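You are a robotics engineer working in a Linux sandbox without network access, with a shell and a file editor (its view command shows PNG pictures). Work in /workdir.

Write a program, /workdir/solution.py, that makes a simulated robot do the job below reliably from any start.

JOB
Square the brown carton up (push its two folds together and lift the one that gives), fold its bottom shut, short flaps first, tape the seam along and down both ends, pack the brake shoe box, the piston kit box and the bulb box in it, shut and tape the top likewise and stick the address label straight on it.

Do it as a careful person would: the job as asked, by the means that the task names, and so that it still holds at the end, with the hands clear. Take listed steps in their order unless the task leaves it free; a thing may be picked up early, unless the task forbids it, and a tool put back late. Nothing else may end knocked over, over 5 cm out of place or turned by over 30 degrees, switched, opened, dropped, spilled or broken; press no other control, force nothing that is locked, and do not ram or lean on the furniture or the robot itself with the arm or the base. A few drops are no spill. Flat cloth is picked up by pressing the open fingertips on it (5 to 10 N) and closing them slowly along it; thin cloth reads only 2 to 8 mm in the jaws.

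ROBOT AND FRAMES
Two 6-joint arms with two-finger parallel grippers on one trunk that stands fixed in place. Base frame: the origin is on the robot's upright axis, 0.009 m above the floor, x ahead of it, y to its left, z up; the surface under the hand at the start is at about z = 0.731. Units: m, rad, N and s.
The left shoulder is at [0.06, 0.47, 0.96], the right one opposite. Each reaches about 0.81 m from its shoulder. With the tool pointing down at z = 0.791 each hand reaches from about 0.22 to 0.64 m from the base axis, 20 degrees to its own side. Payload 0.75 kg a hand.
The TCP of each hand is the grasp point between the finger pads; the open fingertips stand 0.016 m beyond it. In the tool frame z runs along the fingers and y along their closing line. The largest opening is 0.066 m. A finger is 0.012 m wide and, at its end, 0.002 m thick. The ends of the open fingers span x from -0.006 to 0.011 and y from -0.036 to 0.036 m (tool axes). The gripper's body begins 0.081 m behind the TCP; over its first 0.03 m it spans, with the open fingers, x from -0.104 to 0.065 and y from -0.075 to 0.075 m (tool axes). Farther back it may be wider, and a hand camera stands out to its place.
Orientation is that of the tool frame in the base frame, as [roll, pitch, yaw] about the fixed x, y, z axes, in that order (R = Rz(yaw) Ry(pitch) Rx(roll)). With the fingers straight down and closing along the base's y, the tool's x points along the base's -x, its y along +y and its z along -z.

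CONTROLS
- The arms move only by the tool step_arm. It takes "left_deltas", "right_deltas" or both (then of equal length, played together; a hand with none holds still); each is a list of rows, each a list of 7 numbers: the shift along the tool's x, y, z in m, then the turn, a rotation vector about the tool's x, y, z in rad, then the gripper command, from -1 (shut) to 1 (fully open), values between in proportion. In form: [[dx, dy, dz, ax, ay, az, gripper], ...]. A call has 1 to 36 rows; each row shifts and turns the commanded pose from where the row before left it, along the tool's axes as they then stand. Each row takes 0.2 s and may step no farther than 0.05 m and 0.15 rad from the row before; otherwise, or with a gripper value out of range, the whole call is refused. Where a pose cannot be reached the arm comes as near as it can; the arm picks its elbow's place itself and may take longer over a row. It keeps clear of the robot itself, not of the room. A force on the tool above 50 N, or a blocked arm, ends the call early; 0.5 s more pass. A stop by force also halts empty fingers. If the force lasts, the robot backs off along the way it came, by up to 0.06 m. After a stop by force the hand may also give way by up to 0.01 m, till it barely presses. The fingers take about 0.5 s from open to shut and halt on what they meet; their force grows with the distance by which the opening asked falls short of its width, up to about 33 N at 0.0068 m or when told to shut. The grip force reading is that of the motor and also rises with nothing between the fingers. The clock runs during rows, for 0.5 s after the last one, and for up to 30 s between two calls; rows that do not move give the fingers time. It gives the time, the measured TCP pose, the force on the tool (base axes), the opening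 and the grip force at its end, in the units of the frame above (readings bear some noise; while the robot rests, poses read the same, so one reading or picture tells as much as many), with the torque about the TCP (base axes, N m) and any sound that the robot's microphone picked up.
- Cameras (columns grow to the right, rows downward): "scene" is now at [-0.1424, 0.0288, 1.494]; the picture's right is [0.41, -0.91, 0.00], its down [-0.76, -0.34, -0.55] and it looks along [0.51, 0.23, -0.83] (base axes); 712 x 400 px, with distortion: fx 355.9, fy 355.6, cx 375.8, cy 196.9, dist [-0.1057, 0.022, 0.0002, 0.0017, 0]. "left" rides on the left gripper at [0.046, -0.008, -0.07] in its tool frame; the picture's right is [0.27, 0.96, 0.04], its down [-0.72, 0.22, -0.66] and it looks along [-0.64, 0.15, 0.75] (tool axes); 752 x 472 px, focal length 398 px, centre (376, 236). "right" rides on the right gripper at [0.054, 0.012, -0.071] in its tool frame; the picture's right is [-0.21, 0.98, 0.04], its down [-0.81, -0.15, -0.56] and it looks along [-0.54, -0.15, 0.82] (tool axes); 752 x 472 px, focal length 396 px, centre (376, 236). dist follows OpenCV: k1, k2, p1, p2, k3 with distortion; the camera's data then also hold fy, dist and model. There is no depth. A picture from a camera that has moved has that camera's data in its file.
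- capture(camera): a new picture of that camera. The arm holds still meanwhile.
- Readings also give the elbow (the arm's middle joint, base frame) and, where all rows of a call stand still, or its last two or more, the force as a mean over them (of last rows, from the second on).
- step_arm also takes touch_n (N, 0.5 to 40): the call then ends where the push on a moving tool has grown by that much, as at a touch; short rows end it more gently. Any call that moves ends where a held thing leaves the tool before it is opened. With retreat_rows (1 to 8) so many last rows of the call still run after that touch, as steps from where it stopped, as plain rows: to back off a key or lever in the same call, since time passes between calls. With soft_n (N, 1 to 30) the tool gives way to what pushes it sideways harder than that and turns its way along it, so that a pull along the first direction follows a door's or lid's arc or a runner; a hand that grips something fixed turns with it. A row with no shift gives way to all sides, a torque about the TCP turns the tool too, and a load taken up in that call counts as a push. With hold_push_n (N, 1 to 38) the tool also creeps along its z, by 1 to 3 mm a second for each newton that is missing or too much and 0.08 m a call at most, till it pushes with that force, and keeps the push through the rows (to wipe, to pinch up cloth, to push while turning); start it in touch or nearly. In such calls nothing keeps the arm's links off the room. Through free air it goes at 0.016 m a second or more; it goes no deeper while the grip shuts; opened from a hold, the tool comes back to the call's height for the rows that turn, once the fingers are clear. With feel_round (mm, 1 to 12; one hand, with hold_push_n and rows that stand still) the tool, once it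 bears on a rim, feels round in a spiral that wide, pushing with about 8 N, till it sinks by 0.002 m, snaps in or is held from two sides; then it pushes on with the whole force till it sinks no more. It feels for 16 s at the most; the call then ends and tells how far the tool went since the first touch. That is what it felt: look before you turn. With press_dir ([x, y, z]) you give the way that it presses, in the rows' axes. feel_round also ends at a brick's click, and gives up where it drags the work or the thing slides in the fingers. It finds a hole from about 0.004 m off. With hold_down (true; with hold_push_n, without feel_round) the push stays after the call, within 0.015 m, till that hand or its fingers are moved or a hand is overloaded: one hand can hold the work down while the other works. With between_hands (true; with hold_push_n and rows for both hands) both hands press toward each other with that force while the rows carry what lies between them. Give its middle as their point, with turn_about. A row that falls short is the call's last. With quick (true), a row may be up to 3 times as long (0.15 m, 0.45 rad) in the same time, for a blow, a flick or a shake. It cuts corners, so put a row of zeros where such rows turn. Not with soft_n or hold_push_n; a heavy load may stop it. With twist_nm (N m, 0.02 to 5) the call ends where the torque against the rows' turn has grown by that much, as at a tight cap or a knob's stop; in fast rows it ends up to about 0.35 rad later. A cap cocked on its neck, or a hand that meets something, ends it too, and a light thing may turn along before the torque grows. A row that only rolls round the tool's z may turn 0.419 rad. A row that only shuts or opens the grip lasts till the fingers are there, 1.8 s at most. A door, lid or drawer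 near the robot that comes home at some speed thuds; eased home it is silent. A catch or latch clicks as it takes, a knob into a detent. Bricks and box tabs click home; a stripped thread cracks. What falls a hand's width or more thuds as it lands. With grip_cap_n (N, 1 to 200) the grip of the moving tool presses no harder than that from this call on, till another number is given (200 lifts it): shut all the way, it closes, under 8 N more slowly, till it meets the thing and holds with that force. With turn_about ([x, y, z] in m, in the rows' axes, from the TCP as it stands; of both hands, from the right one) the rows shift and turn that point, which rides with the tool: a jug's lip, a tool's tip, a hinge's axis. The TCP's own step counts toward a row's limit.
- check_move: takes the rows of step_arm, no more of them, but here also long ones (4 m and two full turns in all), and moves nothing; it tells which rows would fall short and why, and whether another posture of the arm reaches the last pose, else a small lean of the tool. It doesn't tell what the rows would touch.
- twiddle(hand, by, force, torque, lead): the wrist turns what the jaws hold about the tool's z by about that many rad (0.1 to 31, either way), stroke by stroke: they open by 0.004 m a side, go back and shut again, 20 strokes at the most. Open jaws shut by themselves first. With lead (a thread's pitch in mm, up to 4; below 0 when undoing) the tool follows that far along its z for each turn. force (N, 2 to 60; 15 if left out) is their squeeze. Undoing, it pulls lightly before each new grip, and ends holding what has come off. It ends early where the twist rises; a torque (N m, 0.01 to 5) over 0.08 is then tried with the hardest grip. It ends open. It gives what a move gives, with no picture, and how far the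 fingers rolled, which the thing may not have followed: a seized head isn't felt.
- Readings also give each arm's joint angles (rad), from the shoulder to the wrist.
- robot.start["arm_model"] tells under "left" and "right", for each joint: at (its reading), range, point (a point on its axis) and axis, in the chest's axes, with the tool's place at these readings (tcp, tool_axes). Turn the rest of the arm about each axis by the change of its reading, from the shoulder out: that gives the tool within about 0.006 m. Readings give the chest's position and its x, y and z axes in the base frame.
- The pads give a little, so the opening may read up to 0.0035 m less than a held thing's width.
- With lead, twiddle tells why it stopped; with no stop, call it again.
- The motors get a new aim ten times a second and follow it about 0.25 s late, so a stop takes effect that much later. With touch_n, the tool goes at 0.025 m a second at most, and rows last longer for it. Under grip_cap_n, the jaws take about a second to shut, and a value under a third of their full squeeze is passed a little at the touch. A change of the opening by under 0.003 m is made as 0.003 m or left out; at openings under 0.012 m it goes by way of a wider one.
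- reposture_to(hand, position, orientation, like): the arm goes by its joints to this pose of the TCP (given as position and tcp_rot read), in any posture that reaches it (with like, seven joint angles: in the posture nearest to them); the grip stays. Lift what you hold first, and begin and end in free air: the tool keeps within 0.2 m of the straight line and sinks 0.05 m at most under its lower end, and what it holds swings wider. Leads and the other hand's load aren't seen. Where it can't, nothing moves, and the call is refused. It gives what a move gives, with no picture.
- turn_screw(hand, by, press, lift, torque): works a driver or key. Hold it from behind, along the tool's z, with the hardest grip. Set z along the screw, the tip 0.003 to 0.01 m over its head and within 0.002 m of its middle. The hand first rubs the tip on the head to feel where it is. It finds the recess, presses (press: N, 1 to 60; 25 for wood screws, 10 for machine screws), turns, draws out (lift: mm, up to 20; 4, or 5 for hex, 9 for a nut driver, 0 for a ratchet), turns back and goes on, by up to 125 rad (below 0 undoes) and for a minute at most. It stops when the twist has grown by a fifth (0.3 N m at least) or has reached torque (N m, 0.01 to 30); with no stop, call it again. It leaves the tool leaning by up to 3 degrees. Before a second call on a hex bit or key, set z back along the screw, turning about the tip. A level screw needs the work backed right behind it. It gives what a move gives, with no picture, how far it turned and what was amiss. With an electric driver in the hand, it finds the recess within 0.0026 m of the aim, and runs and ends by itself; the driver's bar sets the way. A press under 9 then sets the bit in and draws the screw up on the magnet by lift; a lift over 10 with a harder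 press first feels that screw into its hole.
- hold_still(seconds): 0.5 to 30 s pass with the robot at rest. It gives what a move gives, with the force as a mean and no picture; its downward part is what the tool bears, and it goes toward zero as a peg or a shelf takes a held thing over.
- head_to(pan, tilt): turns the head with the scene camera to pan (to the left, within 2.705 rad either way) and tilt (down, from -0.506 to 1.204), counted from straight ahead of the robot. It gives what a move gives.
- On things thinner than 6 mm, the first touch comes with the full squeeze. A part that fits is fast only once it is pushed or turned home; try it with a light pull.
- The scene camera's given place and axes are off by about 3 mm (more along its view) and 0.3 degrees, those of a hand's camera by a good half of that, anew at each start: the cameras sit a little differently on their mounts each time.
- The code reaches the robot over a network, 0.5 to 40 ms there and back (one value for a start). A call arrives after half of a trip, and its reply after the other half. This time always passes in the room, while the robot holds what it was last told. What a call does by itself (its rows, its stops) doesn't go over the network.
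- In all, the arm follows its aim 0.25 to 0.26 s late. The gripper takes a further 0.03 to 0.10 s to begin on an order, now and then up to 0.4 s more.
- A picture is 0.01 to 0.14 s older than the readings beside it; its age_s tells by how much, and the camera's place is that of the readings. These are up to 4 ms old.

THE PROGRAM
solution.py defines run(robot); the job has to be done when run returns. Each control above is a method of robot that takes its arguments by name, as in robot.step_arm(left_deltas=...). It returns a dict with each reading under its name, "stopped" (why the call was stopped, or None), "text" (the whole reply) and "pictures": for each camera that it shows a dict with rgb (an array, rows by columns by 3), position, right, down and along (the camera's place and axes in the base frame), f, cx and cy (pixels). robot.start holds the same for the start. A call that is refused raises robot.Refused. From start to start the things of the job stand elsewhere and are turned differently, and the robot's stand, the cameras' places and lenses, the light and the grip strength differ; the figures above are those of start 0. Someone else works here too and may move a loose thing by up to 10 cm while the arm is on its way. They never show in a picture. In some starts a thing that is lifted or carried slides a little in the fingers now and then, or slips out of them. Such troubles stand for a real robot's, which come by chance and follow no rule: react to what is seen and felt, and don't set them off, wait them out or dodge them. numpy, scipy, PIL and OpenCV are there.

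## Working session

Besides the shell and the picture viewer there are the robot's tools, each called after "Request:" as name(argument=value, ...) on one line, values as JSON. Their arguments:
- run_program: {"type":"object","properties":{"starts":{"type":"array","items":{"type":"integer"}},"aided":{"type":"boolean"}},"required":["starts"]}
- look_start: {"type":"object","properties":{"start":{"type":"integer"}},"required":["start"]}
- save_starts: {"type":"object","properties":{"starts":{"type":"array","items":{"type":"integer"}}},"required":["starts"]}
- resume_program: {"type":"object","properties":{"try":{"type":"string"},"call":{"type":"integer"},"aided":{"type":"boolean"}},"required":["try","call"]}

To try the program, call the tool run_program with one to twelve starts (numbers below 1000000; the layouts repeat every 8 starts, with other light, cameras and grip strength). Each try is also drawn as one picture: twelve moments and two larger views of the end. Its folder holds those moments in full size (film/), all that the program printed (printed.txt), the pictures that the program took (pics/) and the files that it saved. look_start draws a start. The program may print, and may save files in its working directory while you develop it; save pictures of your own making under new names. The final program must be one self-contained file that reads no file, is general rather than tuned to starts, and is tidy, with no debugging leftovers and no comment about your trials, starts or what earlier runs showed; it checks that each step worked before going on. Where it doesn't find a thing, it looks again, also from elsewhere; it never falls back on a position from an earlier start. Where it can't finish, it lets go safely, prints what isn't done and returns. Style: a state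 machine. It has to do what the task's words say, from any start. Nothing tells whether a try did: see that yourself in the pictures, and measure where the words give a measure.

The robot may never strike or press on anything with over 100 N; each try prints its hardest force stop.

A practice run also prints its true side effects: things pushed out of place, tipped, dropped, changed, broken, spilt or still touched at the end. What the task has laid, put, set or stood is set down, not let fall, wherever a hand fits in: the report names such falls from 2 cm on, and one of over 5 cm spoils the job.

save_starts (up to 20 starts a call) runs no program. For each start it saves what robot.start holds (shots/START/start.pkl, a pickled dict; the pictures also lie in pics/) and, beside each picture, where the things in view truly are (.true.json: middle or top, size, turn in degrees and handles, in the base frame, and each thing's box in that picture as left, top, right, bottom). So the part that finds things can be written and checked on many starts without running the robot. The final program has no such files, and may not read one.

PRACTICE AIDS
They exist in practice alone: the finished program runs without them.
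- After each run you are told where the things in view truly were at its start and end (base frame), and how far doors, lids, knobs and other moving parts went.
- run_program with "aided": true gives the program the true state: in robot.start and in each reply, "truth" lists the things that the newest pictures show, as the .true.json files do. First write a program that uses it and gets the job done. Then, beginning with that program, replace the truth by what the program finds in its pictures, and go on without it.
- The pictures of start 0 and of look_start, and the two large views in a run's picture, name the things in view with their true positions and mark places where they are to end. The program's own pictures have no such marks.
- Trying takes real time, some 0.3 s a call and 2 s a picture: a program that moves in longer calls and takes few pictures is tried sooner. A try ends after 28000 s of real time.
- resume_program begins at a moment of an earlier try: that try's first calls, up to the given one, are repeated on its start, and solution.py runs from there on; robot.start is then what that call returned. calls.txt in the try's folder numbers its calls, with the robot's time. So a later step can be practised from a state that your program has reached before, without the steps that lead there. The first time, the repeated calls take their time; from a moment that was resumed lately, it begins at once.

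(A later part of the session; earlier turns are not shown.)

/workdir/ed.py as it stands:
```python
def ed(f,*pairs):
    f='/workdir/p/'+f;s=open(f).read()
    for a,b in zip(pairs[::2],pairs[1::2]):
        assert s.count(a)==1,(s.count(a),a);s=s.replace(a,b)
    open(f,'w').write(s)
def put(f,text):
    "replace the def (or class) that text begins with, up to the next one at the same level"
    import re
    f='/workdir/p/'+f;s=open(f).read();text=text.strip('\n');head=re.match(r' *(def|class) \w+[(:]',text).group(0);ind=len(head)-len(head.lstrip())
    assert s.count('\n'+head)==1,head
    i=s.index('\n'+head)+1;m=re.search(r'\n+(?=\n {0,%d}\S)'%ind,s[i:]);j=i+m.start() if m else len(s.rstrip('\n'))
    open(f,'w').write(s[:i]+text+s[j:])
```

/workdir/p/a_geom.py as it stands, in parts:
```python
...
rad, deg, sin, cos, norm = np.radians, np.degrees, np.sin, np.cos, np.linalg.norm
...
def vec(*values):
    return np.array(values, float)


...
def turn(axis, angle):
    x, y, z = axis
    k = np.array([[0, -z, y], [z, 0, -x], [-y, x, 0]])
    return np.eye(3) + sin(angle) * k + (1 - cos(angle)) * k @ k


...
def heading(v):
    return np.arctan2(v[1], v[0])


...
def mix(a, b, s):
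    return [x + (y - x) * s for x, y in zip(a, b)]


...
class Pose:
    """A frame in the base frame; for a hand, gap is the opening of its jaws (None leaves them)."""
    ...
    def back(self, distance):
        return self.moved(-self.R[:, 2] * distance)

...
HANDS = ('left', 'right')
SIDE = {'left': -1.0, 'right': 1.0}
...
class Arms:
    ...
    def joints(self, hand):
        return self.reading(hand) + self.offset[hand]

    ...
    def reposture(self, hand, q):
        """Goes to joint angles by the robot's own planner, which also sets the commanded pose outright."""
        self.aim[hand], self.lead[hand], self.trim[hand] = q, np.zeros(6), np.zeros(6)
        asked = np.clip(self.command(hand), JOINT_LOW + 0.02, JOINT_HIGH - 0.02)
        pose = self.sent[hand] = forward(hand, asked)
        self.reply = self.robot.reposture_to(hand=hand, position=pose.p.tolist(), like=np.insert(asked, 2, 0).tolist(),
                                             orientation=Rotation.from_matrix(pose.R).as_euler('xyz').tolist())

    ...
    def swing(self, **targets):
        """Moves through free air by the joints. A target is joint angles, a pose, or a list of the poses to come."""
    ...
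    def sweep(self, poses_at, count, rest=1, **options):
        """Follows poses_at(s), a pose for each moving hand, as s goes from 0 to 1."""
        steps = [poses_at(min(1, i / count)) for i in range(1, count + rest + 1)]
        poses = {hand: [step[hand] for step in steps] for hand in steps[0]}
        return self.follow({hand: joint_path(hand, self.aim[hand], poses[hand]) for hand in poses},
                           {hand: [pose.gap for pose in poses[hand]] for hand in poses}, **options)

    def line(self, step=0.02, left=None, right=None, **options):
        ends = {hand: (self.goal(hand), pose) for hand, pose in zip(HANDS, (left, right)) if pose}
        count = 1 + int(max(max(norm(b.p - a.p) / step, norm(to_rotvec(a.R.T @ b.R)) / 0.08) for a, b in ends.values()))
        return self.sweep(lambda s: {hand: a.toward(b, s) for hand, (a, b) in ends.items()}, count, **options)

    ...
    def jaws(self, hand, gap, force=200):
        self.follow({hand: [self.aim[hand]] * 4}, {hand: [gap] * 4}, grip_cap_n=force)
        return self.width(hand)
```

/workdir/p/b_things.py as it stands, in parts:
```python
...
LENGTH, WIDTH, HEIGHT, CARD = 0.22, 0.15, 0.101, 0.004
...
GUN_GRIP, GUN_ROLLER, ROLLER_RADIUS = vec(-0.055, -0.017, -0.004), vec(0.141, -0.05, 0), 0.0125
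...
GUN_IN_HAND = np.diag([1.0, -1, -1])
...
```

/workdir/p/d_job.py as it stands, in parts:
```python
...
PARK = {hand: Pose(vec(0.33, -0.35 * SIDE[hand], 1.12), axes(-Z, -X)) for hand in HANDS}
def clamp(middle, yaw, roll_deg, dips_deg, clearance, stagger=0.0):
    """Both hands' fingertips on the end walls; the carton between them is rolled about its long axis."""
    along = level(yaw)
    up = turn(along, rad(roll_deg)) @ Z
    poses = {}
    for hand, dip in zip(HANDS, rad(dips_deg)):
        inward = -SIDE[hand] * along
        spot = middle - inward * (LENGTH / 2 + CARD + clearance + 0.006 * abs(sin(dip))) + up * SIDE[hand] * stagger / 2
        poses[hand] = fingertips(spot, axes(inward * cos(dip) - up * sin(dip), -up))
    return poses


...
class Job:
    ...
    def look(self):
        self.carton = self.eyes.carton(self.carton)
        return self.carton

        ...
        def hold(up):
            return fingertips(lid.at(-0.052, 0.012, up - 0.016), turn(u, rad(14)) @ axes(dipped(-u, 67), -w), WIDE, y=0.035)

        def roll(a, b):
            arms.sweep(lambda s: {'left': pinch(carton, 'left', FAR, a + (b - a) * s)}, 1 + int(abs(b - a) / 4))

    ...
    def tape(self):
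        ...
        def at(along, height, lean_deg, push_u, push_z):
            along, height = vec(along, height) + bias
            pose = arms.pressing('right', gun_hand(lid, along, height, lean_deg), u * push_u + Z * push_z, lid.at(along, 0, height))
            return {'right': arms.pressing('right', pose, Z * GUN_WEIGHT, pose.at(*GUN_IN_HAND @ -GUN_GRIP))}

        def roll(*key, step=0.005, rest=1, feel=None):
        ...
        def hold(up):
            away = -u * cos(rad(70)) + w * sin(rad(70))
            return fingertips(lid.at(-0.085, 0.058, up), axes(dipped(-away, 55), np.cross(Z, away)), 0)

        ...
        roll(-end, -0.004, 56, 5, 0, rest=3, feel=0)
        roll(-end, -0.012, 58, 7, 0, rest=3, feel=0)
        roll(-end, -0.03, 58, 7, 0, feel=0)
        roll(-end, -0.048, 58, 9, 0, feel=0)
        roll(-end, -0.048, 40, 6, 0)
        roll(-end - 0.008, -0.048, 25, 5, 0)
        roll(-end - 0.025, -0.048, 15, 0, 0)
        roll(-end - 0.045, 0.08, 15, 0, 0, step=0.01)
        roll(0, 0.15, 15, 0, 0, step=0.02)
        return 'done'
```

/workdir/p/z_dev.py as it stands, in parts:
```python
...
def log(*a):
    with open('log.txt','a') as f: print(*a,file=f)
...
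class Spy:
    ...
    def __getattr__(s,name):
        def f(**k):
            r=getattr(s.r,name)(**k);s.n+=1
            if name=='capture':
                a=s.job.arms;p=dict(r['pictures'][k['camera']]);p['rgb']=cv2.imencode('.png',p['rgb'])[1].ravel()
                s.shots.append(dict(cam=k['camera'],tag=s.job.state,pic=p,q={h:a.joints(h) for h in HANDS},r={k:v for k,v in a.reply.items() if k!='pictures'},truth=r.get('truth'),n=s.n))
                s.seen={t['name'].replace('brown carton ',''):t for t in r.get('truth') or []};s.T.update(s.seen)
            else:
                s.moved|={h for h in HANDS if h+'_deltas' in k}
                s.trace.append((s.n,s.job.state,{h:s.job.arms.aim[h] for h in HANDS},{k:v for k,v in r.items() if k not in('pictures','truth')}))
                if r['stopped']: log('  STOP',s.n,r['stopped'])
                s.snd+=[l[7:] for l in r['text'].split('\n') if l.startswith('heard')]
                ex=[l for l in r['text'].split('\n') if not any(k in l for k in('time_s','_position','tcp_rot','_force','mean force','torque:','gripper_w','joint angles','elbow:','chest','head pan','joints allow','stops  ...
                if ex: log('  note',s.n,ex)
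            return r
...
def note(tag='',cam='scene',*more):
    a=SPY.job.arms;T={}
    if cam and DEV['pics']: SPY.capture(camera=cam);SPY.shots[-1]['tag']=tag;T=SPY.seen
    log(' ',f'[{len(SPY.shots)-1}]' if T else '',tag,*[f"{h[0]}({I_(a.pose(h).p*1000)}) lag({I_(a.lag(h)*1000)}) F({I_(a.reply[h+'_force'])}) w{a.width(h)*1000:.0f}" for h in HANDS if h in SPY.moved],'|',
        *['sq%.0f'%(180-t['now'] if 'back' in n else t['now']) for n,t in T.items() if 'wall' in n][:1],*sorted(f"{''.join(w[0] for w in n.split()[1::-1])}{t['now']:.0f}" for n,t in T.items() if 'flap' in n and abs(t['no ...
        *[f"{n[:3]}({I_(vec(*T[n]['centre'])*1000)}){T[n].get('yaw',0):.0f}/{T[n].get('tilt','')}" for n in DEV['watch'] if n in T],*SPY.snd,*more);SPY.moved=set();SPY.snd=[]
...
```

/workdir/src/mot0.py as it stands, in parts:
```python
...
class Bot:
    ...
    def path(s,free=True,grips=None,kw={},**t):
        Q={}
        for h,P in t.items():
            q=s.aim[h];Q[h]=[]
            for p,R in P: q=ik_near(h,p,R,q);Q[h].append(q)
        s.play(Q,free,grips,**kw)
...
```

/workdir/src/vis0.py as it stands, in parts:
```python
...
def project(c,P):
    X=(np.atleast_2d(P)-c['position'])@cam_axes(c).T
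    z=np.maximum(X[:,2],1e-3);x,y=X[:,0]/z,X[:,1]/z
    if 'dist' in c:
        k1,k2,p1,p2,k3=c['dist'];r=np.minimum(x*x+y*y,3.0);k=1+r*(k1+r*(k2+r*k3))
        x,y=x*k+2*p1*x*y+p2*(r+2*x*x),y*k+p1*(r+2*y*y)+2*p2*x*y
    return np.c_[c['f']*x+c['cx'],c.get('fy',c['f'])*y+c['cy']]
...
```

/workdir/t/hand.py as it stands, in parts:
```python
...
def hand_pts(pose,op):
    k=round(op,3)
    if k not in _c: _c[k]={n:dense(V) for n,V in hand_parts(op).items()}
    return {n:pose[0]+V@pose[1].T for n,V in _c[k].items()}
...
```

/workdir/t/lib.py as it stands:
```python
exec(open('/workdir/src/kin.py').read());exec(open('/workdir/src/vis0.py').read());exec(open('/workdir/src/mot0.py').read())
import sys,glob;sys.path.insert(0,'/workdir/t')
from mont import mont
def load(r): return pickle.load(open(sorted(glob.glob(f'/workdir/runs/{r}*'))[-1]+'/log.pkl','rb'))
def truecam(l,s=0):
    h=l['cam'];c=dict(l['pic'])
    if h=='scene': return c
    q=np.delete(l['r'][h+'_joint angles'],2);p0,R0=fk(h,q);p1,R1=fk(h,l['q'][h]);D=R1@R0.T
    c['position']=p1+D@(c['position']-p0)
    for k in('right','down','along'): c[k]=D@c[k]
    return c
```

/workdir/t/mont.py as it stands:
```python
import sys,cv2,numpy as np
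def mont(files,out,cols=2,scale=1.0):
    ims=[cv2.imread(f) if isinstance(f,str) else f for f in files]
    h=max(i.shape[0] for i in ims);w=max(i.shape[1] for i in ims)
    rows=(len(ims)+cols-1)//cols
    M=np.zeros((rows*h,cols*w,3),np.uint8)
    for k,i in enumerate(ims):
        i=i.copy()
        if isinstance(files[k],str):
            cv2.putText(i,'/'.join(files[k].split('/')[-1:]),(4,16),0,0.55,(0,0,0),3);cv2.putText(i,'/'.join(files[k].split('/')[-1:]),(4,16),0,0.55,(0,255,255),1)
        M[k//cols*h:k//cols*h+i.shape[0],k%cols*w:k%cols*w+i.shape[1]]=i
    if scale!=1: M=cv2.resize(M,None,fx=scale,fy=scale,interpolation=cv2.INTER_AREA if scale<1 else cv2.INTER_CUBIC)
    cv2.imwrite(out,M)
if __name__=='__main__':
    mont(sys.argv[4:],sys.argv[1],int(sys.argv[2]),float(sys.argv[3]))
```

View /workdir/t/a.png

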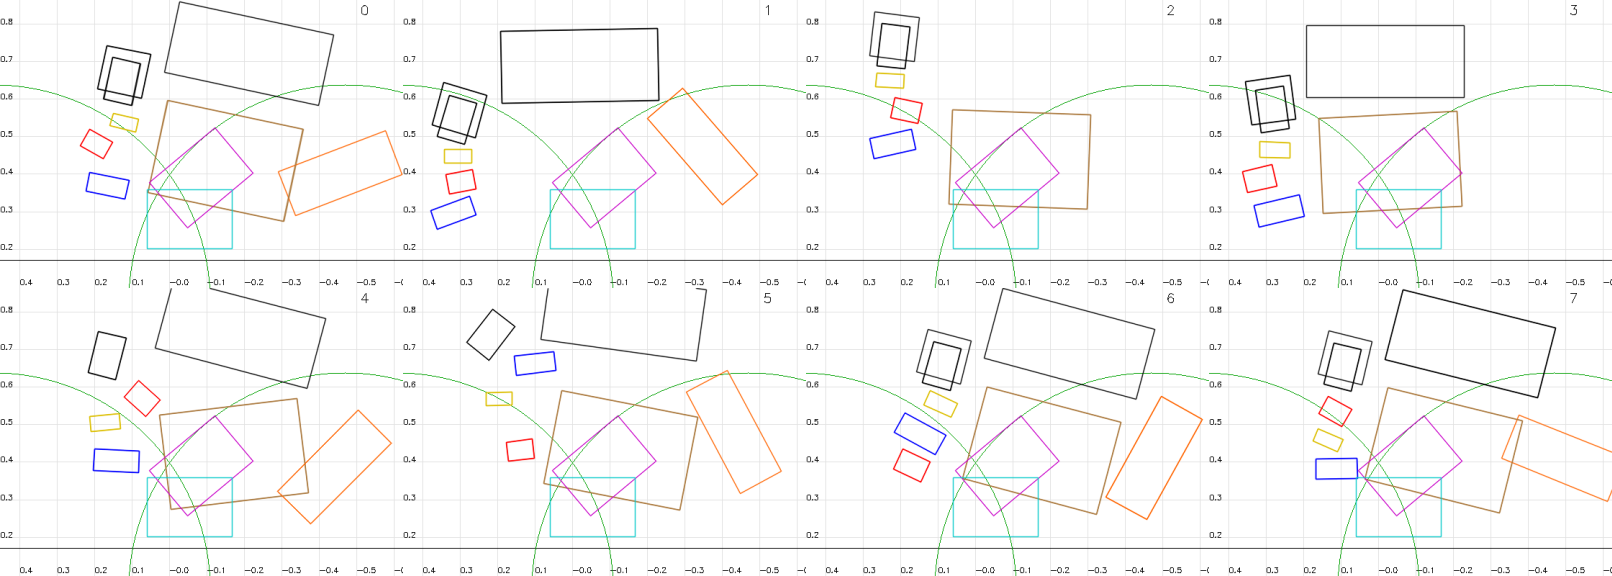

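```bash
cd /workdir && cat src/vis0.py && cat > /tmp/m.py <<'E'
import json,glob,numpy as np,cv2,pickle,sys
exec(open('t/lib.py').read())
ims=[]
for L in range(8):
    s=pickle.load(open(f'shots/{L}/start.pkl','rb'));pic=s['pictures']['scene']
    x,y=np.meshgrid(np.linspace(0.85,0.15,245),np.linspace(0.5,-0.65,402),indexing='ij')
    uv=project(pic,np.stack([x,y,x*0+0.736],-1).reshape(-1,3)).reshape(245,402,2).astype('f4')
    im=cv2.remap(pic['rgb'][...,::-1].copy(),uv,None,cv2.INTER_LINEAR)
    for X_ in(0.2,0.3): cv2.line(im,(0,int((0.85-X_)*350)),(402,int((0.85-X_)*350)),(0,255,0))
    cv2.line(im,(175,200),(175,245),(0,255,0));ims.append(im)
sys.path.insert(0,'t');from mont import mont;mont(ims,'t/a.png',4)
E
python3 /tmp/m.py
```

```text
def cam_axes(c): return np.array([c['right'],c['down'],c['along']])
def project(c,P):
    X=(np.atleast_2d(P)-c['position'])@cam_axes(c).T
    z=np.maximum(X[:,2],1e-3);x,y=X[:,0]/z,X[:,1]/z
    if 'dist' in c:
        k1,k2,p1,p2,k3=c['dist'];r=np.minimum(x*x+y*y,3.0);k=1+r*(k1+r*(k2+r*k3))
        x,y=x*k+2*p1*x*y+p2*(r+2*x*x),y*k+p1*(r+2*y*y)+2*p2*x*y
    return np.c_[c['f']*x+c['cx'],c.get('fy',c['f'])*y+c['cy']]
def rays(c,uv):
    uv=np.atleast_2d(uv).astype(float)
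    x0,y0=(uv[:,0]-c['cx'])/c['f'],(uv[:,1]-c['cy'])/c.get('fy',c['f']);x,y=x0,y0
    if 'dist' in c:
        k1,k2,p1,p2,k3=c['dist']
        for _ in range(12):
            r=x*x+y*y;k=1+r*(k1+r*(k2+r*k3))
    return np.c_[x,y,np.ones(len(x))]@cam_axes(c)
def on_plane(c,uv,z):
    d=rays(c,uv);return c['position']+d*((z-c['position'][2])/d[:,2])[:,None]
from scipy.optimize import least_squares
from scipy.ndimage import map_coordinates
CUBE=np.array([[a,b,c] for a in(-1,1) for b in(-1,1) for c in(-1,1)],float)
def slab(o,R,lo,hi):
    lo,hi=np.array(lo,float),np.array(hi,float)
    return o+((lo+hi)/2+CUBE*(hi-lo)/2)@R.T
def outline(cam,parts,step=4.0):
    """samples on the outline of a union of convex parts: vertex pairs, weights, outward normals"""
    hulls=[];I=[];J=[];T=[];N=[];U=[];K=[];base=0
    for k,V in enumerate(parts):
        if ((V-cam['position'])@cam['along']).min()<0.01: base+=len(V);continue
        uv=project(cam,V);ix=cv2.convexHull(uv.astype(np.float32),returnPoints=False).ravel()
        a,b=uv[ix],uv[np.roll(ix,-1)];d=b-a;L=np.linalg.norm(d,axis=1)+1e-9;n=np.c_[d[:,1],-d[:,0]]/L[:,None]
        n*=np.sign(((a+b)/2-uv.mean(0))[L.argmax()]@n[L.argmax()])
        hulls.append((n[L>1e-3],(n*a).sum(1)[L>1e-3]))
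        for e in np.nonzero(L>1.5)[0]:
            m=int(min(80,max(1,L[e]/step)));t=(np.arange(m)+.5)/m
            I.append(np.full(m,base+ix[e]));J.append(np.full(m,base+ix[(e+1)%len(ix)]));T.append(t);N.append(np.tile(n[e],(m,1)))
        base+=len(V)
    if not I: return None
    I,J,T,N=map(np.concatenate,(I,J,T,N));V=np.vstack(parts);U=project(cam,V[I]+(V[J]-V[I])*T[:,None])
    H,W=cam['rgb'].shape[:2];ok=(U[:,0]>3)&(U[:,0]<W-4)&(U[:,1]>3)&(U[:,1]<H-4)
    for off in (0.4,2.5):
        for n,c in hulls: ok&=((U+N*off)@n.T-c).max(1)>0
    return I[ok],J[ok],T[ok],N[ok],U[ok]
def seek(img,blind,U,N,reach,contrast):
    s=np.arange(-reach-3,reach+3.01,0.5);P=U[:,None]+N[:,None]*s[None,:,None]
    xy=[P[...,1]-0.5,P[...,0]-0.5]
    v=map_coordinates(img,xy,order=1,mode='nearest');b=map_coordinates(blind,xy,order=0,cval=1)
    g=sum(v[:,6-k:len(s)-6-k]-v[:,6+k:len(s)-6+k] for k in (1,2,3,4))/4
    hid=sum(b[:,6+k:len(s)-6+k] for k in range(-6,7))>0
    d=s[6:-6];sc=np.where(hid,0,np.minimum(g,contrast*3)+0.2*g)*(1-0.4*(d/reach)**2)
    k=np.clip(sc.argmax(1),1,len(d)-2);r=np.arange(len(U))
    for _ in range(4): k=np.clip(k+(g[r,k+1]>g[r,k]).astype(int)-(g[r,k-1]>g[r,k]),1,len(d)-2)
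    a,m,c=g[r,k-1],g[r,k],g[r,k+1]
    return d[k]+0.25*np.clip((a-c)/np.minimum(a-2*m+c,-1e-9),-1,1),(m>contrast)&~hid[r,k]
CL,CW,CH,TH,FL=0.22,0.15,0.101,0.004,0.075
def carton_parts(o,R,sq,bot=(0,0,0,0),top=(0,0,0,0),g=(0.1265,0.1215,0.002,0.003)):
    """o: middle of front wall's inner face; R: x toward the right wall, y inward, z to the top. order front,right,back,left"""
    w=A(np.cos(sq),np.sin(sq),0)*CW;a=A(-CL/2,0,0);b=-a;C=[a,b,b+w,a+w];out=[]
    for i in range(4):
        p,q=C[i],C[(i+1)%4];n=np.linalg.norm(q-p);x=(q-p)/n;M=R@np.column_stack([x,A(-x[1],x[0],0),A(0,0,1)]);p=o+R@p
        hh=CH/2-TH*(i%2);out.append(slab(p,M,(0,-TH,-hh),(n,0,hh)))
        for s,ang in((-1,bot[i]),(1,top[i])):
            out.append(slab(p+M[:,2]*s*hh-M[:,1]*TH/2,M@rx(-s*ang),(g[2+i%2],-TH/2,0),(n-g[2+i%2],TH/2,s*(g[i%2]-hh))))
    return out
```

View /workdir/t/a.png

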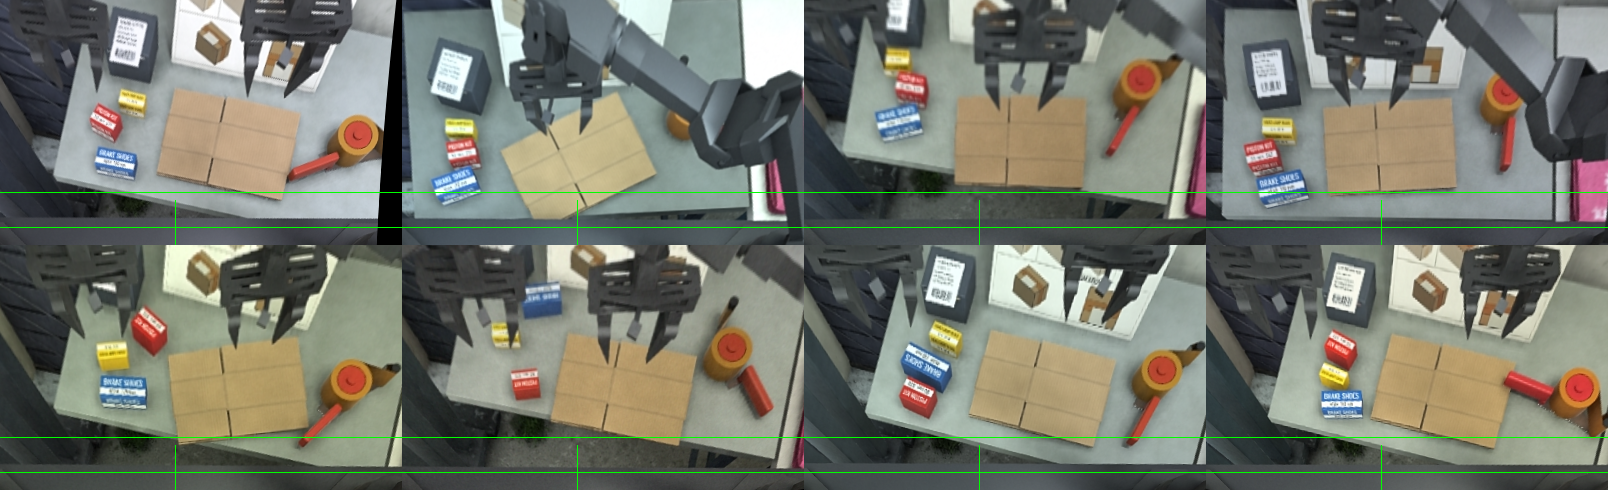

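```bash
cd /workdir
cat > /tmp/e.py <<'E'
from ed import *
ed('d_job.py','''        roll(0, 0.15, 15, 0, 0, step=0.02)
        return 'done'
''','''        roll(0.1, 0.1, 0, 0, 0, step=0.02)
        arms.line(0.01, left=hold(0.06))
        return 'put_gun'

    def put_gun(self):
        arms, gun = self.arms, self.gun_home
        grip = Pose(gun.at(*GUN_GRIP), gun.R @ GUN_IN_HAND)
        arms.swing(left=PARK['left'], right=grip.back(0.25))
        arms.line(right=grip.back(0.04))
        arms.line(0.005, right=grip, rest=3)
        note('down')  #D
        arms.jaws('right', 0.05)
        arms.line(right=grip.back(0.2))
        arms.swing(right=PARK['right'])
        return 'label' if self.upright else 'flip'

    def pack_place(self):
        return vec(0.37, -0.035, self.eyes.table), rad(-90)

    def flip(self):
        arms, carton = self.arms, self.look()
        yaw, grip = heading(carton.R[:, 0]), carton.p - Z * 0.022
        place, new_yaw = self.pack_place()
        place = place + Z * (HEIGHT / 2 + CARD / 2 + 0.022)
        dips = vec(22, 22)
        keys = [(grip + Z * 0.13, yaw, -180, -dips, 0.05), (grip, yaw, -180, -dips, 0.012), (grip, yaw, -180, -dips, -0.009),
                (grip + Z * 0.05, yaw, -180, -dips, -0.009), ((grip + place) / 2 + Z * 0.07, (yaw + new_yaw) / 2, -90, dips * 0, -0.009),
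                (place + Z * 0.07, new_yaw, 0, dips, -0.009), (place, new_yaw, 0, dips, -0.009),
                (place, new_yaw, 0, dips, 0.025), (place + Z * 0.17, new_yaw, 0, dips * 2, 0.07)]
        arms.gap = dict.fromkeys(HANDS, 0.055)
        arms.swing(**{hand: [clamp(*key)[hand] for key in keys] for hand in HANDS})
        for a, b, count in zip(keys, keys[1:], (10, 6, 6, 20, 20, 10, 6, 9)):
            arms.sweep(lambda s: clamp(*mix(a, b, s)), count)
            note()  #D
            if a is keys[0]: note('', 'left'); note('', 'right')  #D
        arms.swing(**PARK)
        self.upright = True
        note()  #D
        return 'done'
''')
E
PYTHONPATH=. python3 /tmp/e.py; ./mk2 -r 062 -i 2 -w 'brown carton,red tape gun' && python3 t/dry2.py -v | grep -v '^tape [0-9]'
```

```text
resume 062_start3 call 111 tape
put_gun 166 r 33,-12,113,19,-8,-28
put_gun 168 l 23,-13,90,1,102,26 r 15,10,85,1,86,-162
put_gun 169 r 15,27,105,1,50,-162
put_gun 170 r 15,32,105,1,45,-162
put_gun 172 r 15,32,105,1,45,-162
put_gun 173 r 15,11,92,1,77,-162
put_gun 174 r 23,-13,89,1,104,21
flip call 175 left limit/jump 26 [ 57.   1. 134. 176.  26.   6.] 0.318
flip 175 l 57,1,134,176,26,6 r 7,40,69,62,105,59
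flip call 176 left limit/jump 10 [ 58.  29. 128. 179.  48.   3.] 0.286
flip 176 l 58,29,128,179,48,3 r 11,51,77,63,93,45
flip call 180 left limit/jump 6 [ 58.  31. 123. 179.  45.   4.] 0.265
flip 180 l 58,31,123,179,45,4 r 13,48,79,65,91,45
flip call 182 left limit/jump 6 [ 58.  20. 124. 178.  37.   4.] 0.271
flip 182 l 58,20,124,178,37,4 r 13,42,79,64,93,50
flip call 184 left limit/jump 9 [ 54.  29. 128. 175.  62. -41.] 0.29
flip 184 l 41,34,124,146,75,-76 r 14,42,101,90,94,-58
flip 186 l 32,25,116,104,55,-138 r 22,21,123,97,63,-147
flip 188 l 32,38,114,111,58,-150 r 22,36,121,104,65,-160
flip 190 l 27,35,119,107,61,-152 r 16,33,124,99,67,-161
flip 192 l 28,2,110,53,55,-88 r 16,-3,115,53,64,-102
flip 194 l 23,-13,90,1,102,26 r 23,-13,89,1,104,21
dry ok 195
```

```bash
cd /workdir && cat > /tmp/e.py <<'E'
from ed import *
ed('d_job.py','''    up = turn(along, rad(roll_deg)) @ Z
    poses = {}
    for hand, dip in zip(HANDS, rad(dips_deg)):
        inward = -SIDE[hand] * along
''','''    poses = {}
    for hand, dip, roll in zip(HANDS, rad(dips_deg) * np.ones(2), rad(roll_deg) * np.ones(2)):
        inward, up = -SIDE[hand] * along, turn(along, roll) @ Z
''','''        dips = vec(22, 22)
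        keys = [(grip + Z * 0.13, yaw, -180, -dips, 0.05), (grip, yaw, -180, -dips, 0.012), (grip, yaw, -180, -dips, -0.009),
                (grip + Z * 0.05, yaw, -180, -dips, -0.009), ((grip + place) / 2 + Z * 0.07, (yaw + new_yaw) / 2, -90, dips * 0, -0.009),
                (place + Z * 0.07, new_yaw, 0, dips, -0.009), (place, new_yaw, 0, dips, -0.009),
                (place, new_yaw, 0, dips, 0.025), (place + Z * 0.17, new_yaw, 0, dips * 2, 0.07)]
''','''        roll = vec(-160, -180)
        keys = [(grip + Z * 0.13, yaw, roll, -22, 0.05), (grip, yaw, roll, -22, 0.012), (grip, yaw, roll, -22, -0.009),
                (grip + Z * 0.05, yaw, roll, -22, -0.009), ((grip + place) / 2 + Z * 0.07, (yaw + new_yaw) / 2, roll + 90, 0, -0.009),
                (place + Z * 0.07, new_yaw, roll + 180, 22, -0.009), (place, new_yaw, roll + 180, 22, -0.009),
                (place, new_yaw, roll + 180, 22, 0.025), (place + Z * 0.14, new_yaw, roll + 180, 22, 0.07)]
''')
E
PYTHONPATH=. python3 /tmp/e.py; ./mk2 -r 062 -i 2 -w 'brown carton,red tape gun' && python3 t/dry2.py -v | grep '^flip\|dry'
```

```text
resume 062_start3 call 111 tape
flip 175 l 51,-2,121,17,13,108
flip 177 l 63,2,135,24,-26,145 r 7,40,69,62,105,59
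flip 178 l 62,30,127,14,-47,156 r 11,51,77,63,93,45
flip 182 l 62,32,123,15,-44,155 r 13,48,79,65,91,45
flip 184 l 62,21,124,17,-36,152 r 13,42,79,64,93,50
flip 186 l 41,33,124,-34,-71,84 r 14,42,101,90,94,-58
flip 188 l 35,23,122,-62,-48,12 r 22,21,123,97,63,-147
flip 190 l 35,37,119,-55,-54,1 r 22,36,121,104,65,-160
flip 192 l 30,34,124,-59,-57,-1 r 16,33,124,99,67,-161
flip 194 l 22,7,128,-81,-53,27 r 8,7,126,81,72,-135
flip 196 l 23,1,117,-58,-10,26
flip 198 l 24,-13,90,1,102,26 r 23,-13,89,1,104,21
dry ok 199
```

Request:
resume_program(try="062_start3", call=111, aided=true)

```text
start 3: the program ran to its end; ended at 327 s after 100 calls; force stops 0; side effects: none; picture: runs/063_start3/film.png
truly, at the start (base frame, m): brown carton middle [0.428, 0.043, 0.735], turned -87.0 degrees; brake shoe box middle [0.302, 0.265, 0.755], turned -77.0 degrees; brown carton inside top [0.383, 0.041, 0.811], turned -87.0 degrees; piston kit box middle [0.388, 0.317, 0.757], turned -77.0 degrees; bulb box middle [0.465, 0.276, 0.753], turned -92.0 degrees; address label middle [0.573, 0.283, 0.808], turned -82.0 degrees; label feeder middle [0.598, 0.287, 0.77], turned -82.0 degrees; brown carton left bottom flap middle [0.341, 0.074, 0.741], turned to 0.0 degrees (shut 90.0, open 0.0); brown carton front bottom flap middle [0.339, 0.038, 0.735], turned to 0.0 degrees (shut 90.0, open 0.0); brown carton back bottom flap middle [0.348, -0.111, 0.744], turned to 0.0 degrees (shut 90.0, open 0.0); brown carton left wall middle [0.426, 0.078, 0.741], turned to 2.0 degrees (shut 90.0, open 0.0); brown carton back wall middle [0.436, -0.106, 0.744], turned to 178.0 degrees (shut 90.0, open 0.0); brown carton left top flap middle [0.511, 0.083, 0.741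], turned to 0.0 degrees (shut 90.0, open 0.0); brown carton front top flap middle [0.517, 0.048, 0.735], turned to 0.0 degrees (shut 90.0, open 0.0); brown carton back top flap middle [0.525, -0.101, 0.744], turned to 0.0 degrees (shut 90.0, open 0.0)
truly, at the end (base frame, m): brown carton middle [0.361, -0.036, 0.859], turned -89.0 degrees; brake shoe box middle [0.302, 0.265, 0.755], turned -77.0 degrees; brown carton inside top [0.438, -0.035, 0.904], turned -89.0 degrees; piston kit box middle [0.388, 0.317, 0.757], turned -77.0 degrees; bulb box middle [0.465, 0.276, 0.753], turned -92.0 degrees; address label middle [0.573, 0.283, 0.808], turned -82.0 degrees; brown carton right bottom flap middle [0.44, -0.11, 0.906], turned to 89.9 degrees (shut 90.0, open 0.0); brown carton right wall middle [0.44, -0.148, 0.859], turned to 88.3 degrees (shut 90.0, open 0.0); brown carton front bottom flap middle [0.399, -0.035, 0.91], turned to 90.2 degrees (shut 90.0, open 0.0); brown carton left bottom flap middle [0.436, 0.037, 0.906], turned to 89.9 degrees (shut 90.0, open 0.0); brown carton left wall middle [0.437, 0.075, 0.859], turned to 88.3 degrees (shut 90.0, open 0.0); brown carton back bottom flap middle [0.477, -0.038, 0.91], turned to 90.1 degrees (shut 90.0, open 0.0); red tape gun middle [0.503, -0.35, 0.762], turned -6.0 degrees; brown carton right top flap middle [0.439, -0.148, 0.774], turned to 0.0 degrees (shut 90.0, open 0.0)
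truly, parts that move: brown carton left bottom flap turns from 90 (shut) to 0 (open) degrees: 0 at the start, 0 to 90 on the way, 89.9 at the end; brown carton front bottom flap turns from 90 (shut) to 0 (open) degrees: 0 at the start, 0 to 90.3 on the way, 90.2 at the end; brown carton back bottom flap turns from 90 (shut) to 0 (open) degrees: 0 at the start, 0 to 90.3 on the way, 90.1 at the end; brown carton left wall turns from 90 (shut) to 0 (open) degrees: 2 at the start, 2 to 89.1 on the way, 88.3 at the end; brown carton back wall turns from 90 (shut) to 0 (open) degrees: 178 at the start, 90.9 to 178 on the way, 91.7 at the end; brown carton left top flap turns from 90 (shut) to 0 (open) degrees: 0 at the start, 0 to 0 on the way, 0 at the end; brown carton front top flap turns from 90 (shut) to 0 (open) degrees: 0 at the start, -5.7 to 7 on the way, 0.7 at the end; brown carton back top flap turns from 90 (shut) to 0 (open) degrees: 0 at the start, 0 to 7.3 on the way, 1.5 at the end
```

```bash
cd /workdir && ./LL | sed -n '/put_gun/,$p'; python3 t/v.py -i=-12: -c 230,40,320,230 -n 4 -s 1.15
```

```text
== 1 put_gun call 170 t=260
  [27] down lag(3,-2,0) lag(2,1,1) | sq88 bb90 bf90 br90 bro(333,-140,859)-46/90 red(507,-351,766)-6/6
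== 2 flip call 179 t=284
  [28] look lag(1,-1,-1) | sq88 bb90 bf90 bl90 br90 bro(333,-140,859)-46/90 red(503,-350,762)-6/0
  note 184 ["left hand out of reach, approached as far as the arm can: row 6 (row 6: the arm would meet the robot's body; short by 0.007 m and 0.0 rad)"]
  [29]  lag(0,0,0) lag(0,0,0) | sq88 bb90 bf90 bl90 br90 bro(333,-140,859)-46/90 red(503,-350,762)-6/0
  [30]  | sq88 bb90 bf90 bl90 br90 bro(333,-140,859)-46/90 red(503,-350,762)-6/0
  [31]  | sq88 bb90 bf90 bl90 br90 bro(333,-140,859)-46/90 red(503,-350,762)-6/0
  note 190 ["left hand out of reach, approached as far as the arm can: row 1 (row 1: the arm would meet the robot's body; short by 0.031 m and 0.0 rad)"]
  [32]  lag(0,0,0) lag(0,0,1) | sq88 bb90 bf90 bl90 br90 bro(333,-140,859)-46/90 red(503,-350,762)-6/0
  note 194 ["left hand out of reach, approached as far as the arm can: row 1 (row 1: the arm would meet the robot's body; short by 0.03 m and 0.0 rad)"]
  [33]  lag(0,0,0) lag(0,0,0) | sq88 bb90 bf90 bl90 br90 bro(333,-140,859)-46/90
  [34]  lag(4,-1,-2) lag(-12,14,-9) | sq88 bb90 bf90 bl90 br90 tf-6 bro(342,-85,859)-66/90
  [35]  lag(-7,-8,3) lag(-6,8,5) | sq88 bb90 bf90 bl90 br90 bro(360,-36,859)-88/90
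  [36]  lag(-6,-8,2) lag(-5,6,-1) | sq88 bb90 bf90 bl90 br90 bro(362,-35,859)-89/90
  [37]  lag(0,0,1) lag(1,0,2) | sq88 bb90 bf90 bl90 br90 bro(361,-36,859)-89/90
  [38]  lag(2,1,0) lag(1,-1,2) | sq88 bb90 bf90 bl90 br90 bro(361,-36,859)-89/90
  [39]  lag(2,-1,0) lag(1,1,1) | sq88 bro(361,-36,859)-89/90 red(503,-350,762)-6/0
== 3 done call 211 t=327
```

View /workdir/t/a.png

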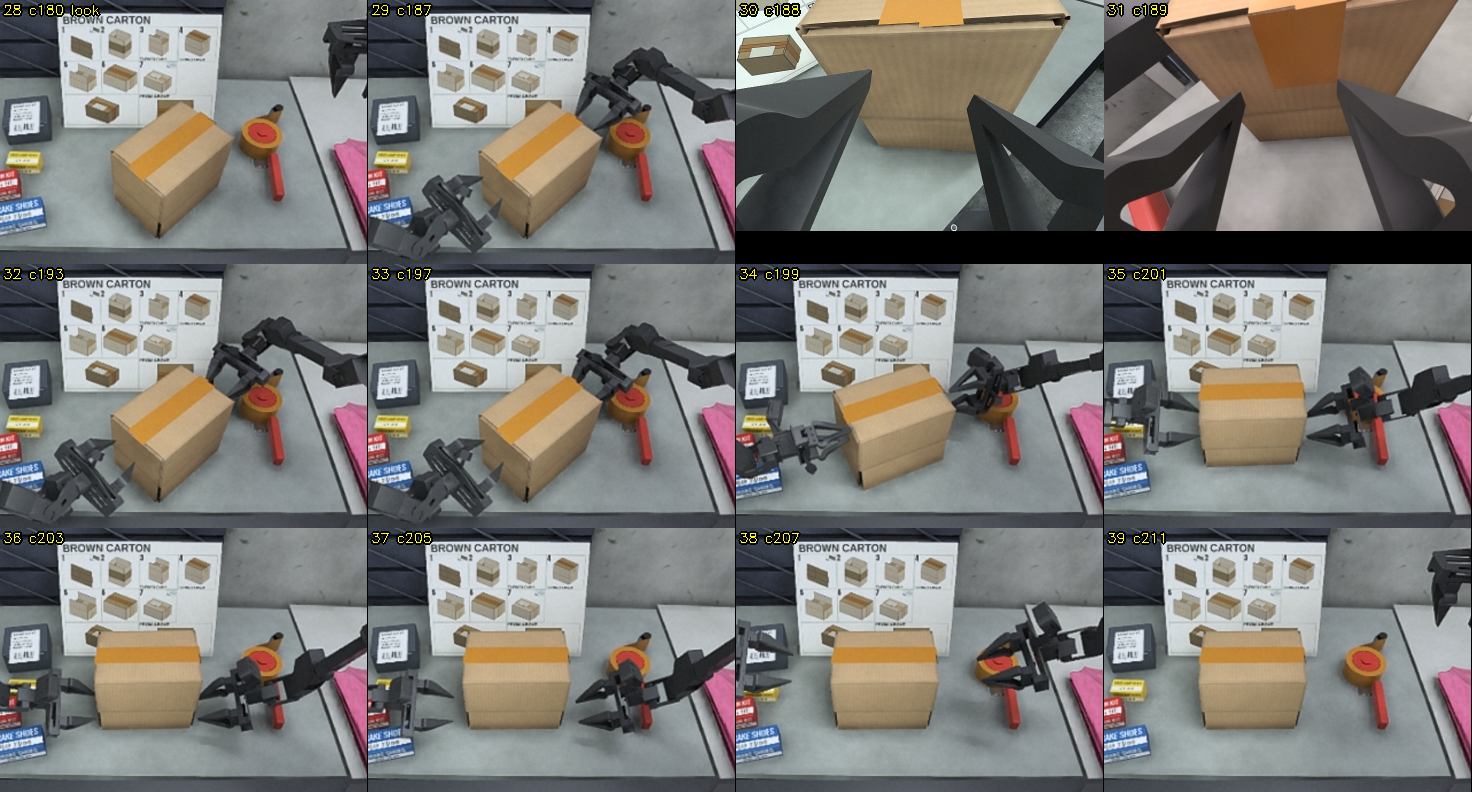

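```bash
cd /workdir && ./LL | sed -n '/-60,12/,/put_gun/p' | sed 's/| sq.*bro[^ ]*//'; python3 t/v.py -i=19,21,22 -c 270,90,130,130 -n 3 -s 3.6
```

```text
  [14] -60,12,25,0,-10 lag(-3,4,-12)  red(335,-38,1073)-46/90 rip, rip roller -53,-2,11 e 10,19,0,21,0,21
  [15] -105,12,40,0,-8 lag(-2,2,-9)  red(276,23,1063)-47/90 rip roller -100,-2,10 e 5,14,1,7,2,38
  [16] -128,10,46,0,-5 lag(-1,2,4)  red(247,51,1044)-48/89 roller -133,-5,-6 e 3,4,-8,-13,-10,-22
  [17] -128,-2,50,0,0 lag(-1,1,4)  red(241,59,1040)-46/91 roller -128,0,-2 e 0,0,-4,-13,-3,-17
  [18] -126,-4,56,5,0 lag(5,0,2)  red(238,64,1032)-47/91 roller -119,1,-1 e -8,1,-3,-10,-4,-32
  [19] -126,-12,58,7,0 lag(10,-4,-9)  red(237,66,1031)-46/92 roller -113,5,4 e -15,10,8,8,-9,-20
  [20] -126,-30,58,7,0 lag(22,-8,-23)  red(231,66,1028)-44/94 roller -114,8,5 e -31,27,7,42,-2,10
  [21] -126,-48,58,9,0 lag(30,-13,-33)  red(226,69,1022)-44/94 roller -115,12,2 e -42,35,15,66,-1,35
  [22] -126,-48,40,6,0 lag(22,-9,-39)  red(255,39,1052)-44/92 roller -116,15,2 e -34,44,23,48,2,23
  [23] -134,-48,25,5,0 lag(12,-4,-17)  red(281,12,1036)-52/88 snap roller -118,8,-26 e -20,23,6,17,0,-9
  [24] -152,-48,15,0,0 lag(-2,3,-18)  red(293,1,1040)-56/87 roller -126,10,-24 e 6,25,5,14,9,61
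  [25] -172,80,15,0,0 lag(-2,-2,12)  red(275,18,1137)-65/85 roller -160,0,73 e 2,-14,-6,-16,-2,-7
  [26] 100,100,0,0,0 lag(-1,1,7)  red(490,-209,1155)-118/85 roller 111,0,98 e -2,-3,-11,-18,-8,15
== 1 put_gun call 170 t=260
```

View /workdir/t/a.png

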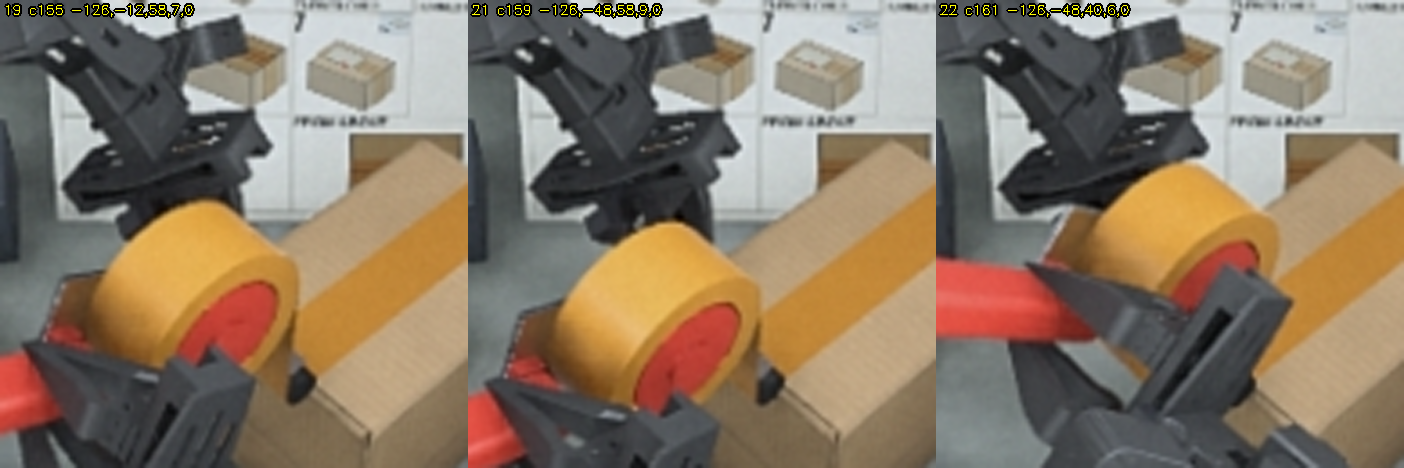

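```bash
cd /workdir && cat > p/y_dev_exp.py <<'E'
def ident(self):
    a=self.arms;D=[];h='left';a.reposture(h,a.joints(h))
    for roll,dip,yaw in((-160,-25,-50),(-90,0,-50),(0,25,-50),(20,25,-30),(-180,-25,-80)):
        P=clamp(vec(0.45,-0.12,1.08),rad(yaw),roll,dip,0)[h];a.swing(left=P);P=a.sent[h]
        for way in([vec(0,0,-0.25)]+[vec(-0.01,0,0)]*30,[vec(-0.2,0,0)]+[vec(0,0,-0.01)]*30):
            r=a.robot.check_move(left_deltas=[[*map(float,P.R.T@d),0,0,0,1] for d in way]);D.append((P.p,P.R,way,r['text']))
    log(list(r));pickle.dump(D,open('id.pkl','wb'));return 'done'
Job.ident=ident
E
sed -i "s/if r\['stopped'\]: log/if r.get('stopped'): log/; s/if ex: log/if ex and name!='check_move': log/" p/z_dev.py; ./mk2 -state ident -w none
```

```text
(no output)
```

Request:
run_program(starts=[3], aided=true)

```text
start 3: the program ran to its end; ended at 9 s after 4 calls; force stops 0; side effects: none; picture: runs/064_start3/film.png
truly, at the start (base frame, m): brown carton middle [0.428, 0.043, 0.735], turned -87.0 degrees; brake shoe box middle [0.302, 0.265, 0.755], turned -77.0 degrees; brown carton inside top [0.383, 0.041, 0.811], turned -87.0 degrees; piston kit box middle [0.388, 0.317, 0.757], turned -77.0 degrees; bulb box middle [0.465, 0.276, 0.753], turned -92.0 degrees; address label middle [0.573, 0.283, 0.808], turned -82.0 degrees; label feeder middle [0.598, 0.287, 0.77], turned -82.0 degrees; brown carton left bottom flap middle [0.341, 0.074, 0.741], turned to 0.0 degrees (shut 90.0, open 0.0); brown carton front bottom flap middle [0.339, 0.038, 0.735], turned to 0.0 degrees (shut 90.0, open 0.0); brown carton back bottom flap middle [0.348, -0.111, 0.744], turned to 0.0 degrees (shut 90.0, open 0.0); brown carton left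 wall middle [0.426, 0.078, 0.741], turned to 2.0 degrees (shut 90.0, open 0.0); brown carton back wall middle [0.436, -0.106, 0.744], turned to 178.0 degrees (shut 90.0, open 0.0); brown carton left top flap middle [0.511, 0.083, 0.741], turned to 0.0 degrees (shut 90.0, open 0.0); brown carton front top flap middle [0.517, 0.048, 0.735], turned to 0.0 degrees (shut 90.0, open 0.0); brown carton back top flap middle [0.525, -0.101, 0.744], turned to 0.0 degrees (shut 90.0, open 0.0)
truly, at the end (base frame, m): brown carton middle [0.428, 0.043, 0.735], turned -87.0 degrees; brake shoe box middle [0.302, 0.265, 0.755], turned -77.0 degrees; brown carton inside top [0.383, 0.041, 0.811], turned -87.0 degrees; piston kit box middle [0.388, 0.317, 0.757], turned -77.0 degrees; bulb box middle [0.465, 0.276, 0.753], turned -92.0 degrees; address label middle [0.573, 0.283, 0.808], turned -82.0 degrees; brown carton left wall middle [0.426, 0.078, 0.741], turned to 2.0 degrees (shut 90.0, open 0.0); brown carton left bottom flap middle [0.341, 0.074, 0.741], turned to 0.0 degrees (shut 90.0, open 0.0); brown carton front bottom flap middle [0.339, 0.038, 0.735], turned to 0.0 degrees (shut 90.0, open 0.0); brown carton left top flap middle [0.511, 0.083, 0.741], turned to 0.0 degrees (shut 90.0, open 0.0); brown carton back bottom flap middle [0.348, -0.111, 0.744], turned to 0.0 degrees (shut 90.0, open 0.0); brown carton front top flap middle [0.517, 0.048, 0.735], turned to 0.0 degrees (shut 90.0, open 0.0); brown carton back wall middle [0.436, -0.106, 0.744], turned to 178.0 degrees (shut 90.0, open 0.0); brown carton back top flap middle [0.525, -0.101, 0.744], turned to 0.0 degrees (shut 90.0, open 0.0); carton leaflet middle [0.701, -0.019, 0.866], turned -90.0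 degrees; label feeder middle [0.598, 0.287, 0.77], turned -82.0 degrees
truly, parts that move: brown carton left bottom flap turns from 90 (shut) to 0 (open) degrees: 0 at the start, 0 to 0 on the way, 0 at the end; brown carton front bottom flap turns from 90 (shut) to 0 (open) degrees: 0 at the start, 0 to 0 on the way, 0 at the end; brown carton back bottom flap turns from 90 (shut) to 0 (open) degrees: 0 at the start, 0 to 0 on the way, 0 at the end; brown carton left wall turns from 90 (shut) to 0 (open) degrees: 2 at the start, 2 to 2 on the way, 2 at the end; brown carton back wall turns from 90 (shut) to 0 (open) degrees: 178 at the start, 178 to 178 on the way, 178 at the end; brown carton left top flap turns from 90 (shut) to 0 (open) degrees: 0 at the start, 0 to 0 on the way, 0 at the end; brown carton front top flap turns from 90 (shut) to 0 (open) degrees: 0 at the start, 0 to 0 on the way, 0 at the end; brown carton back top flap turns from 90 (shut) to 0 (open) degrees: 0 at the start, 0 to 0 on the way, 0 at the end
EXCEPTION
```

```bash
cd /workdir && ./L | cut -c1-200; cat > /tmp/k.py <<'E'
exec(open('t/hand.py').read());import re,glob,pickle
D=pickle.load(open(sorted(glob.glob('runs/*/id.pkl'))[-1],'rb'));print(D[0][3][:400])
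for p,R,way,t in D:
    m=re.search(r'rows? (\d+)',t)
    if not m: print(t[:80]);continue
    n=int(m.group(1));q=p+sum(way[:n]);H=hand_pts((q,R),0.066);d=lambda P:np.linalg.norm(np.maximum(np.c_[P[:,0]-0.17,P[:,2]-0.85],0),axis=1).min()
    print(n,q.round(3),'body' in t,{k:int(d(v)*1000) for k,v in H.items()},'W',(q-R[:,2]*0.2).round(3))
E
python3 /tmp/k.py
```

```text
== 0 ident call 0 t=0
  note 3 ['left hand out of reach, approached as far as the arm can: row 14 (row 14: the arm would meet the other arm; short by 0.012 m and 0.087 rad)', 'the left wrist leant on something, up to 18 N'
=pose.p.tolist(), like=np.insert(asked, 2, 0).tolist(),
                 ~~~~~~~~~~~~~~~~~~~~~~~^^^^^^^^^^^^^^^^^^^^^^^^^^^^^^^^^^^^^^^^^^^^^^^^^^^^^^^^^^^^^^^^^^^^^^^^^^^
                                         orientation=Rotation.from_matrix(pose.R).as_euler('xyz').tolist())
                                         ^^^^^^^^^^^^^^^^^^^^^^^^^^^^^^^^^^^^^^^^^^^^^^^^^^^^^^^^^^^^^^^^^^
  File "solution.py", line 677, in f
    r=getattr(s.r,name)(**k);s.n+=1
           ~~~~~~~~~~~~^^
Refused: it found no way there; nothing moved

[ 0.0057 -0.0086 -0.0079 -0.0005 -0.0005  0.0118]Traceback (most recent call last):
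  File "/tmp/k.py", line 4, in <module>
    m=re.search(r'rows? (\d+)',t)
    return _compile(pattern, flags).search(string)
           ~~~~~~~~~~~~~~~~~~~~~~~~~~~~~~~^^^^^^^^
TypeError: cannot use a string pattern on a bytes-like object
```

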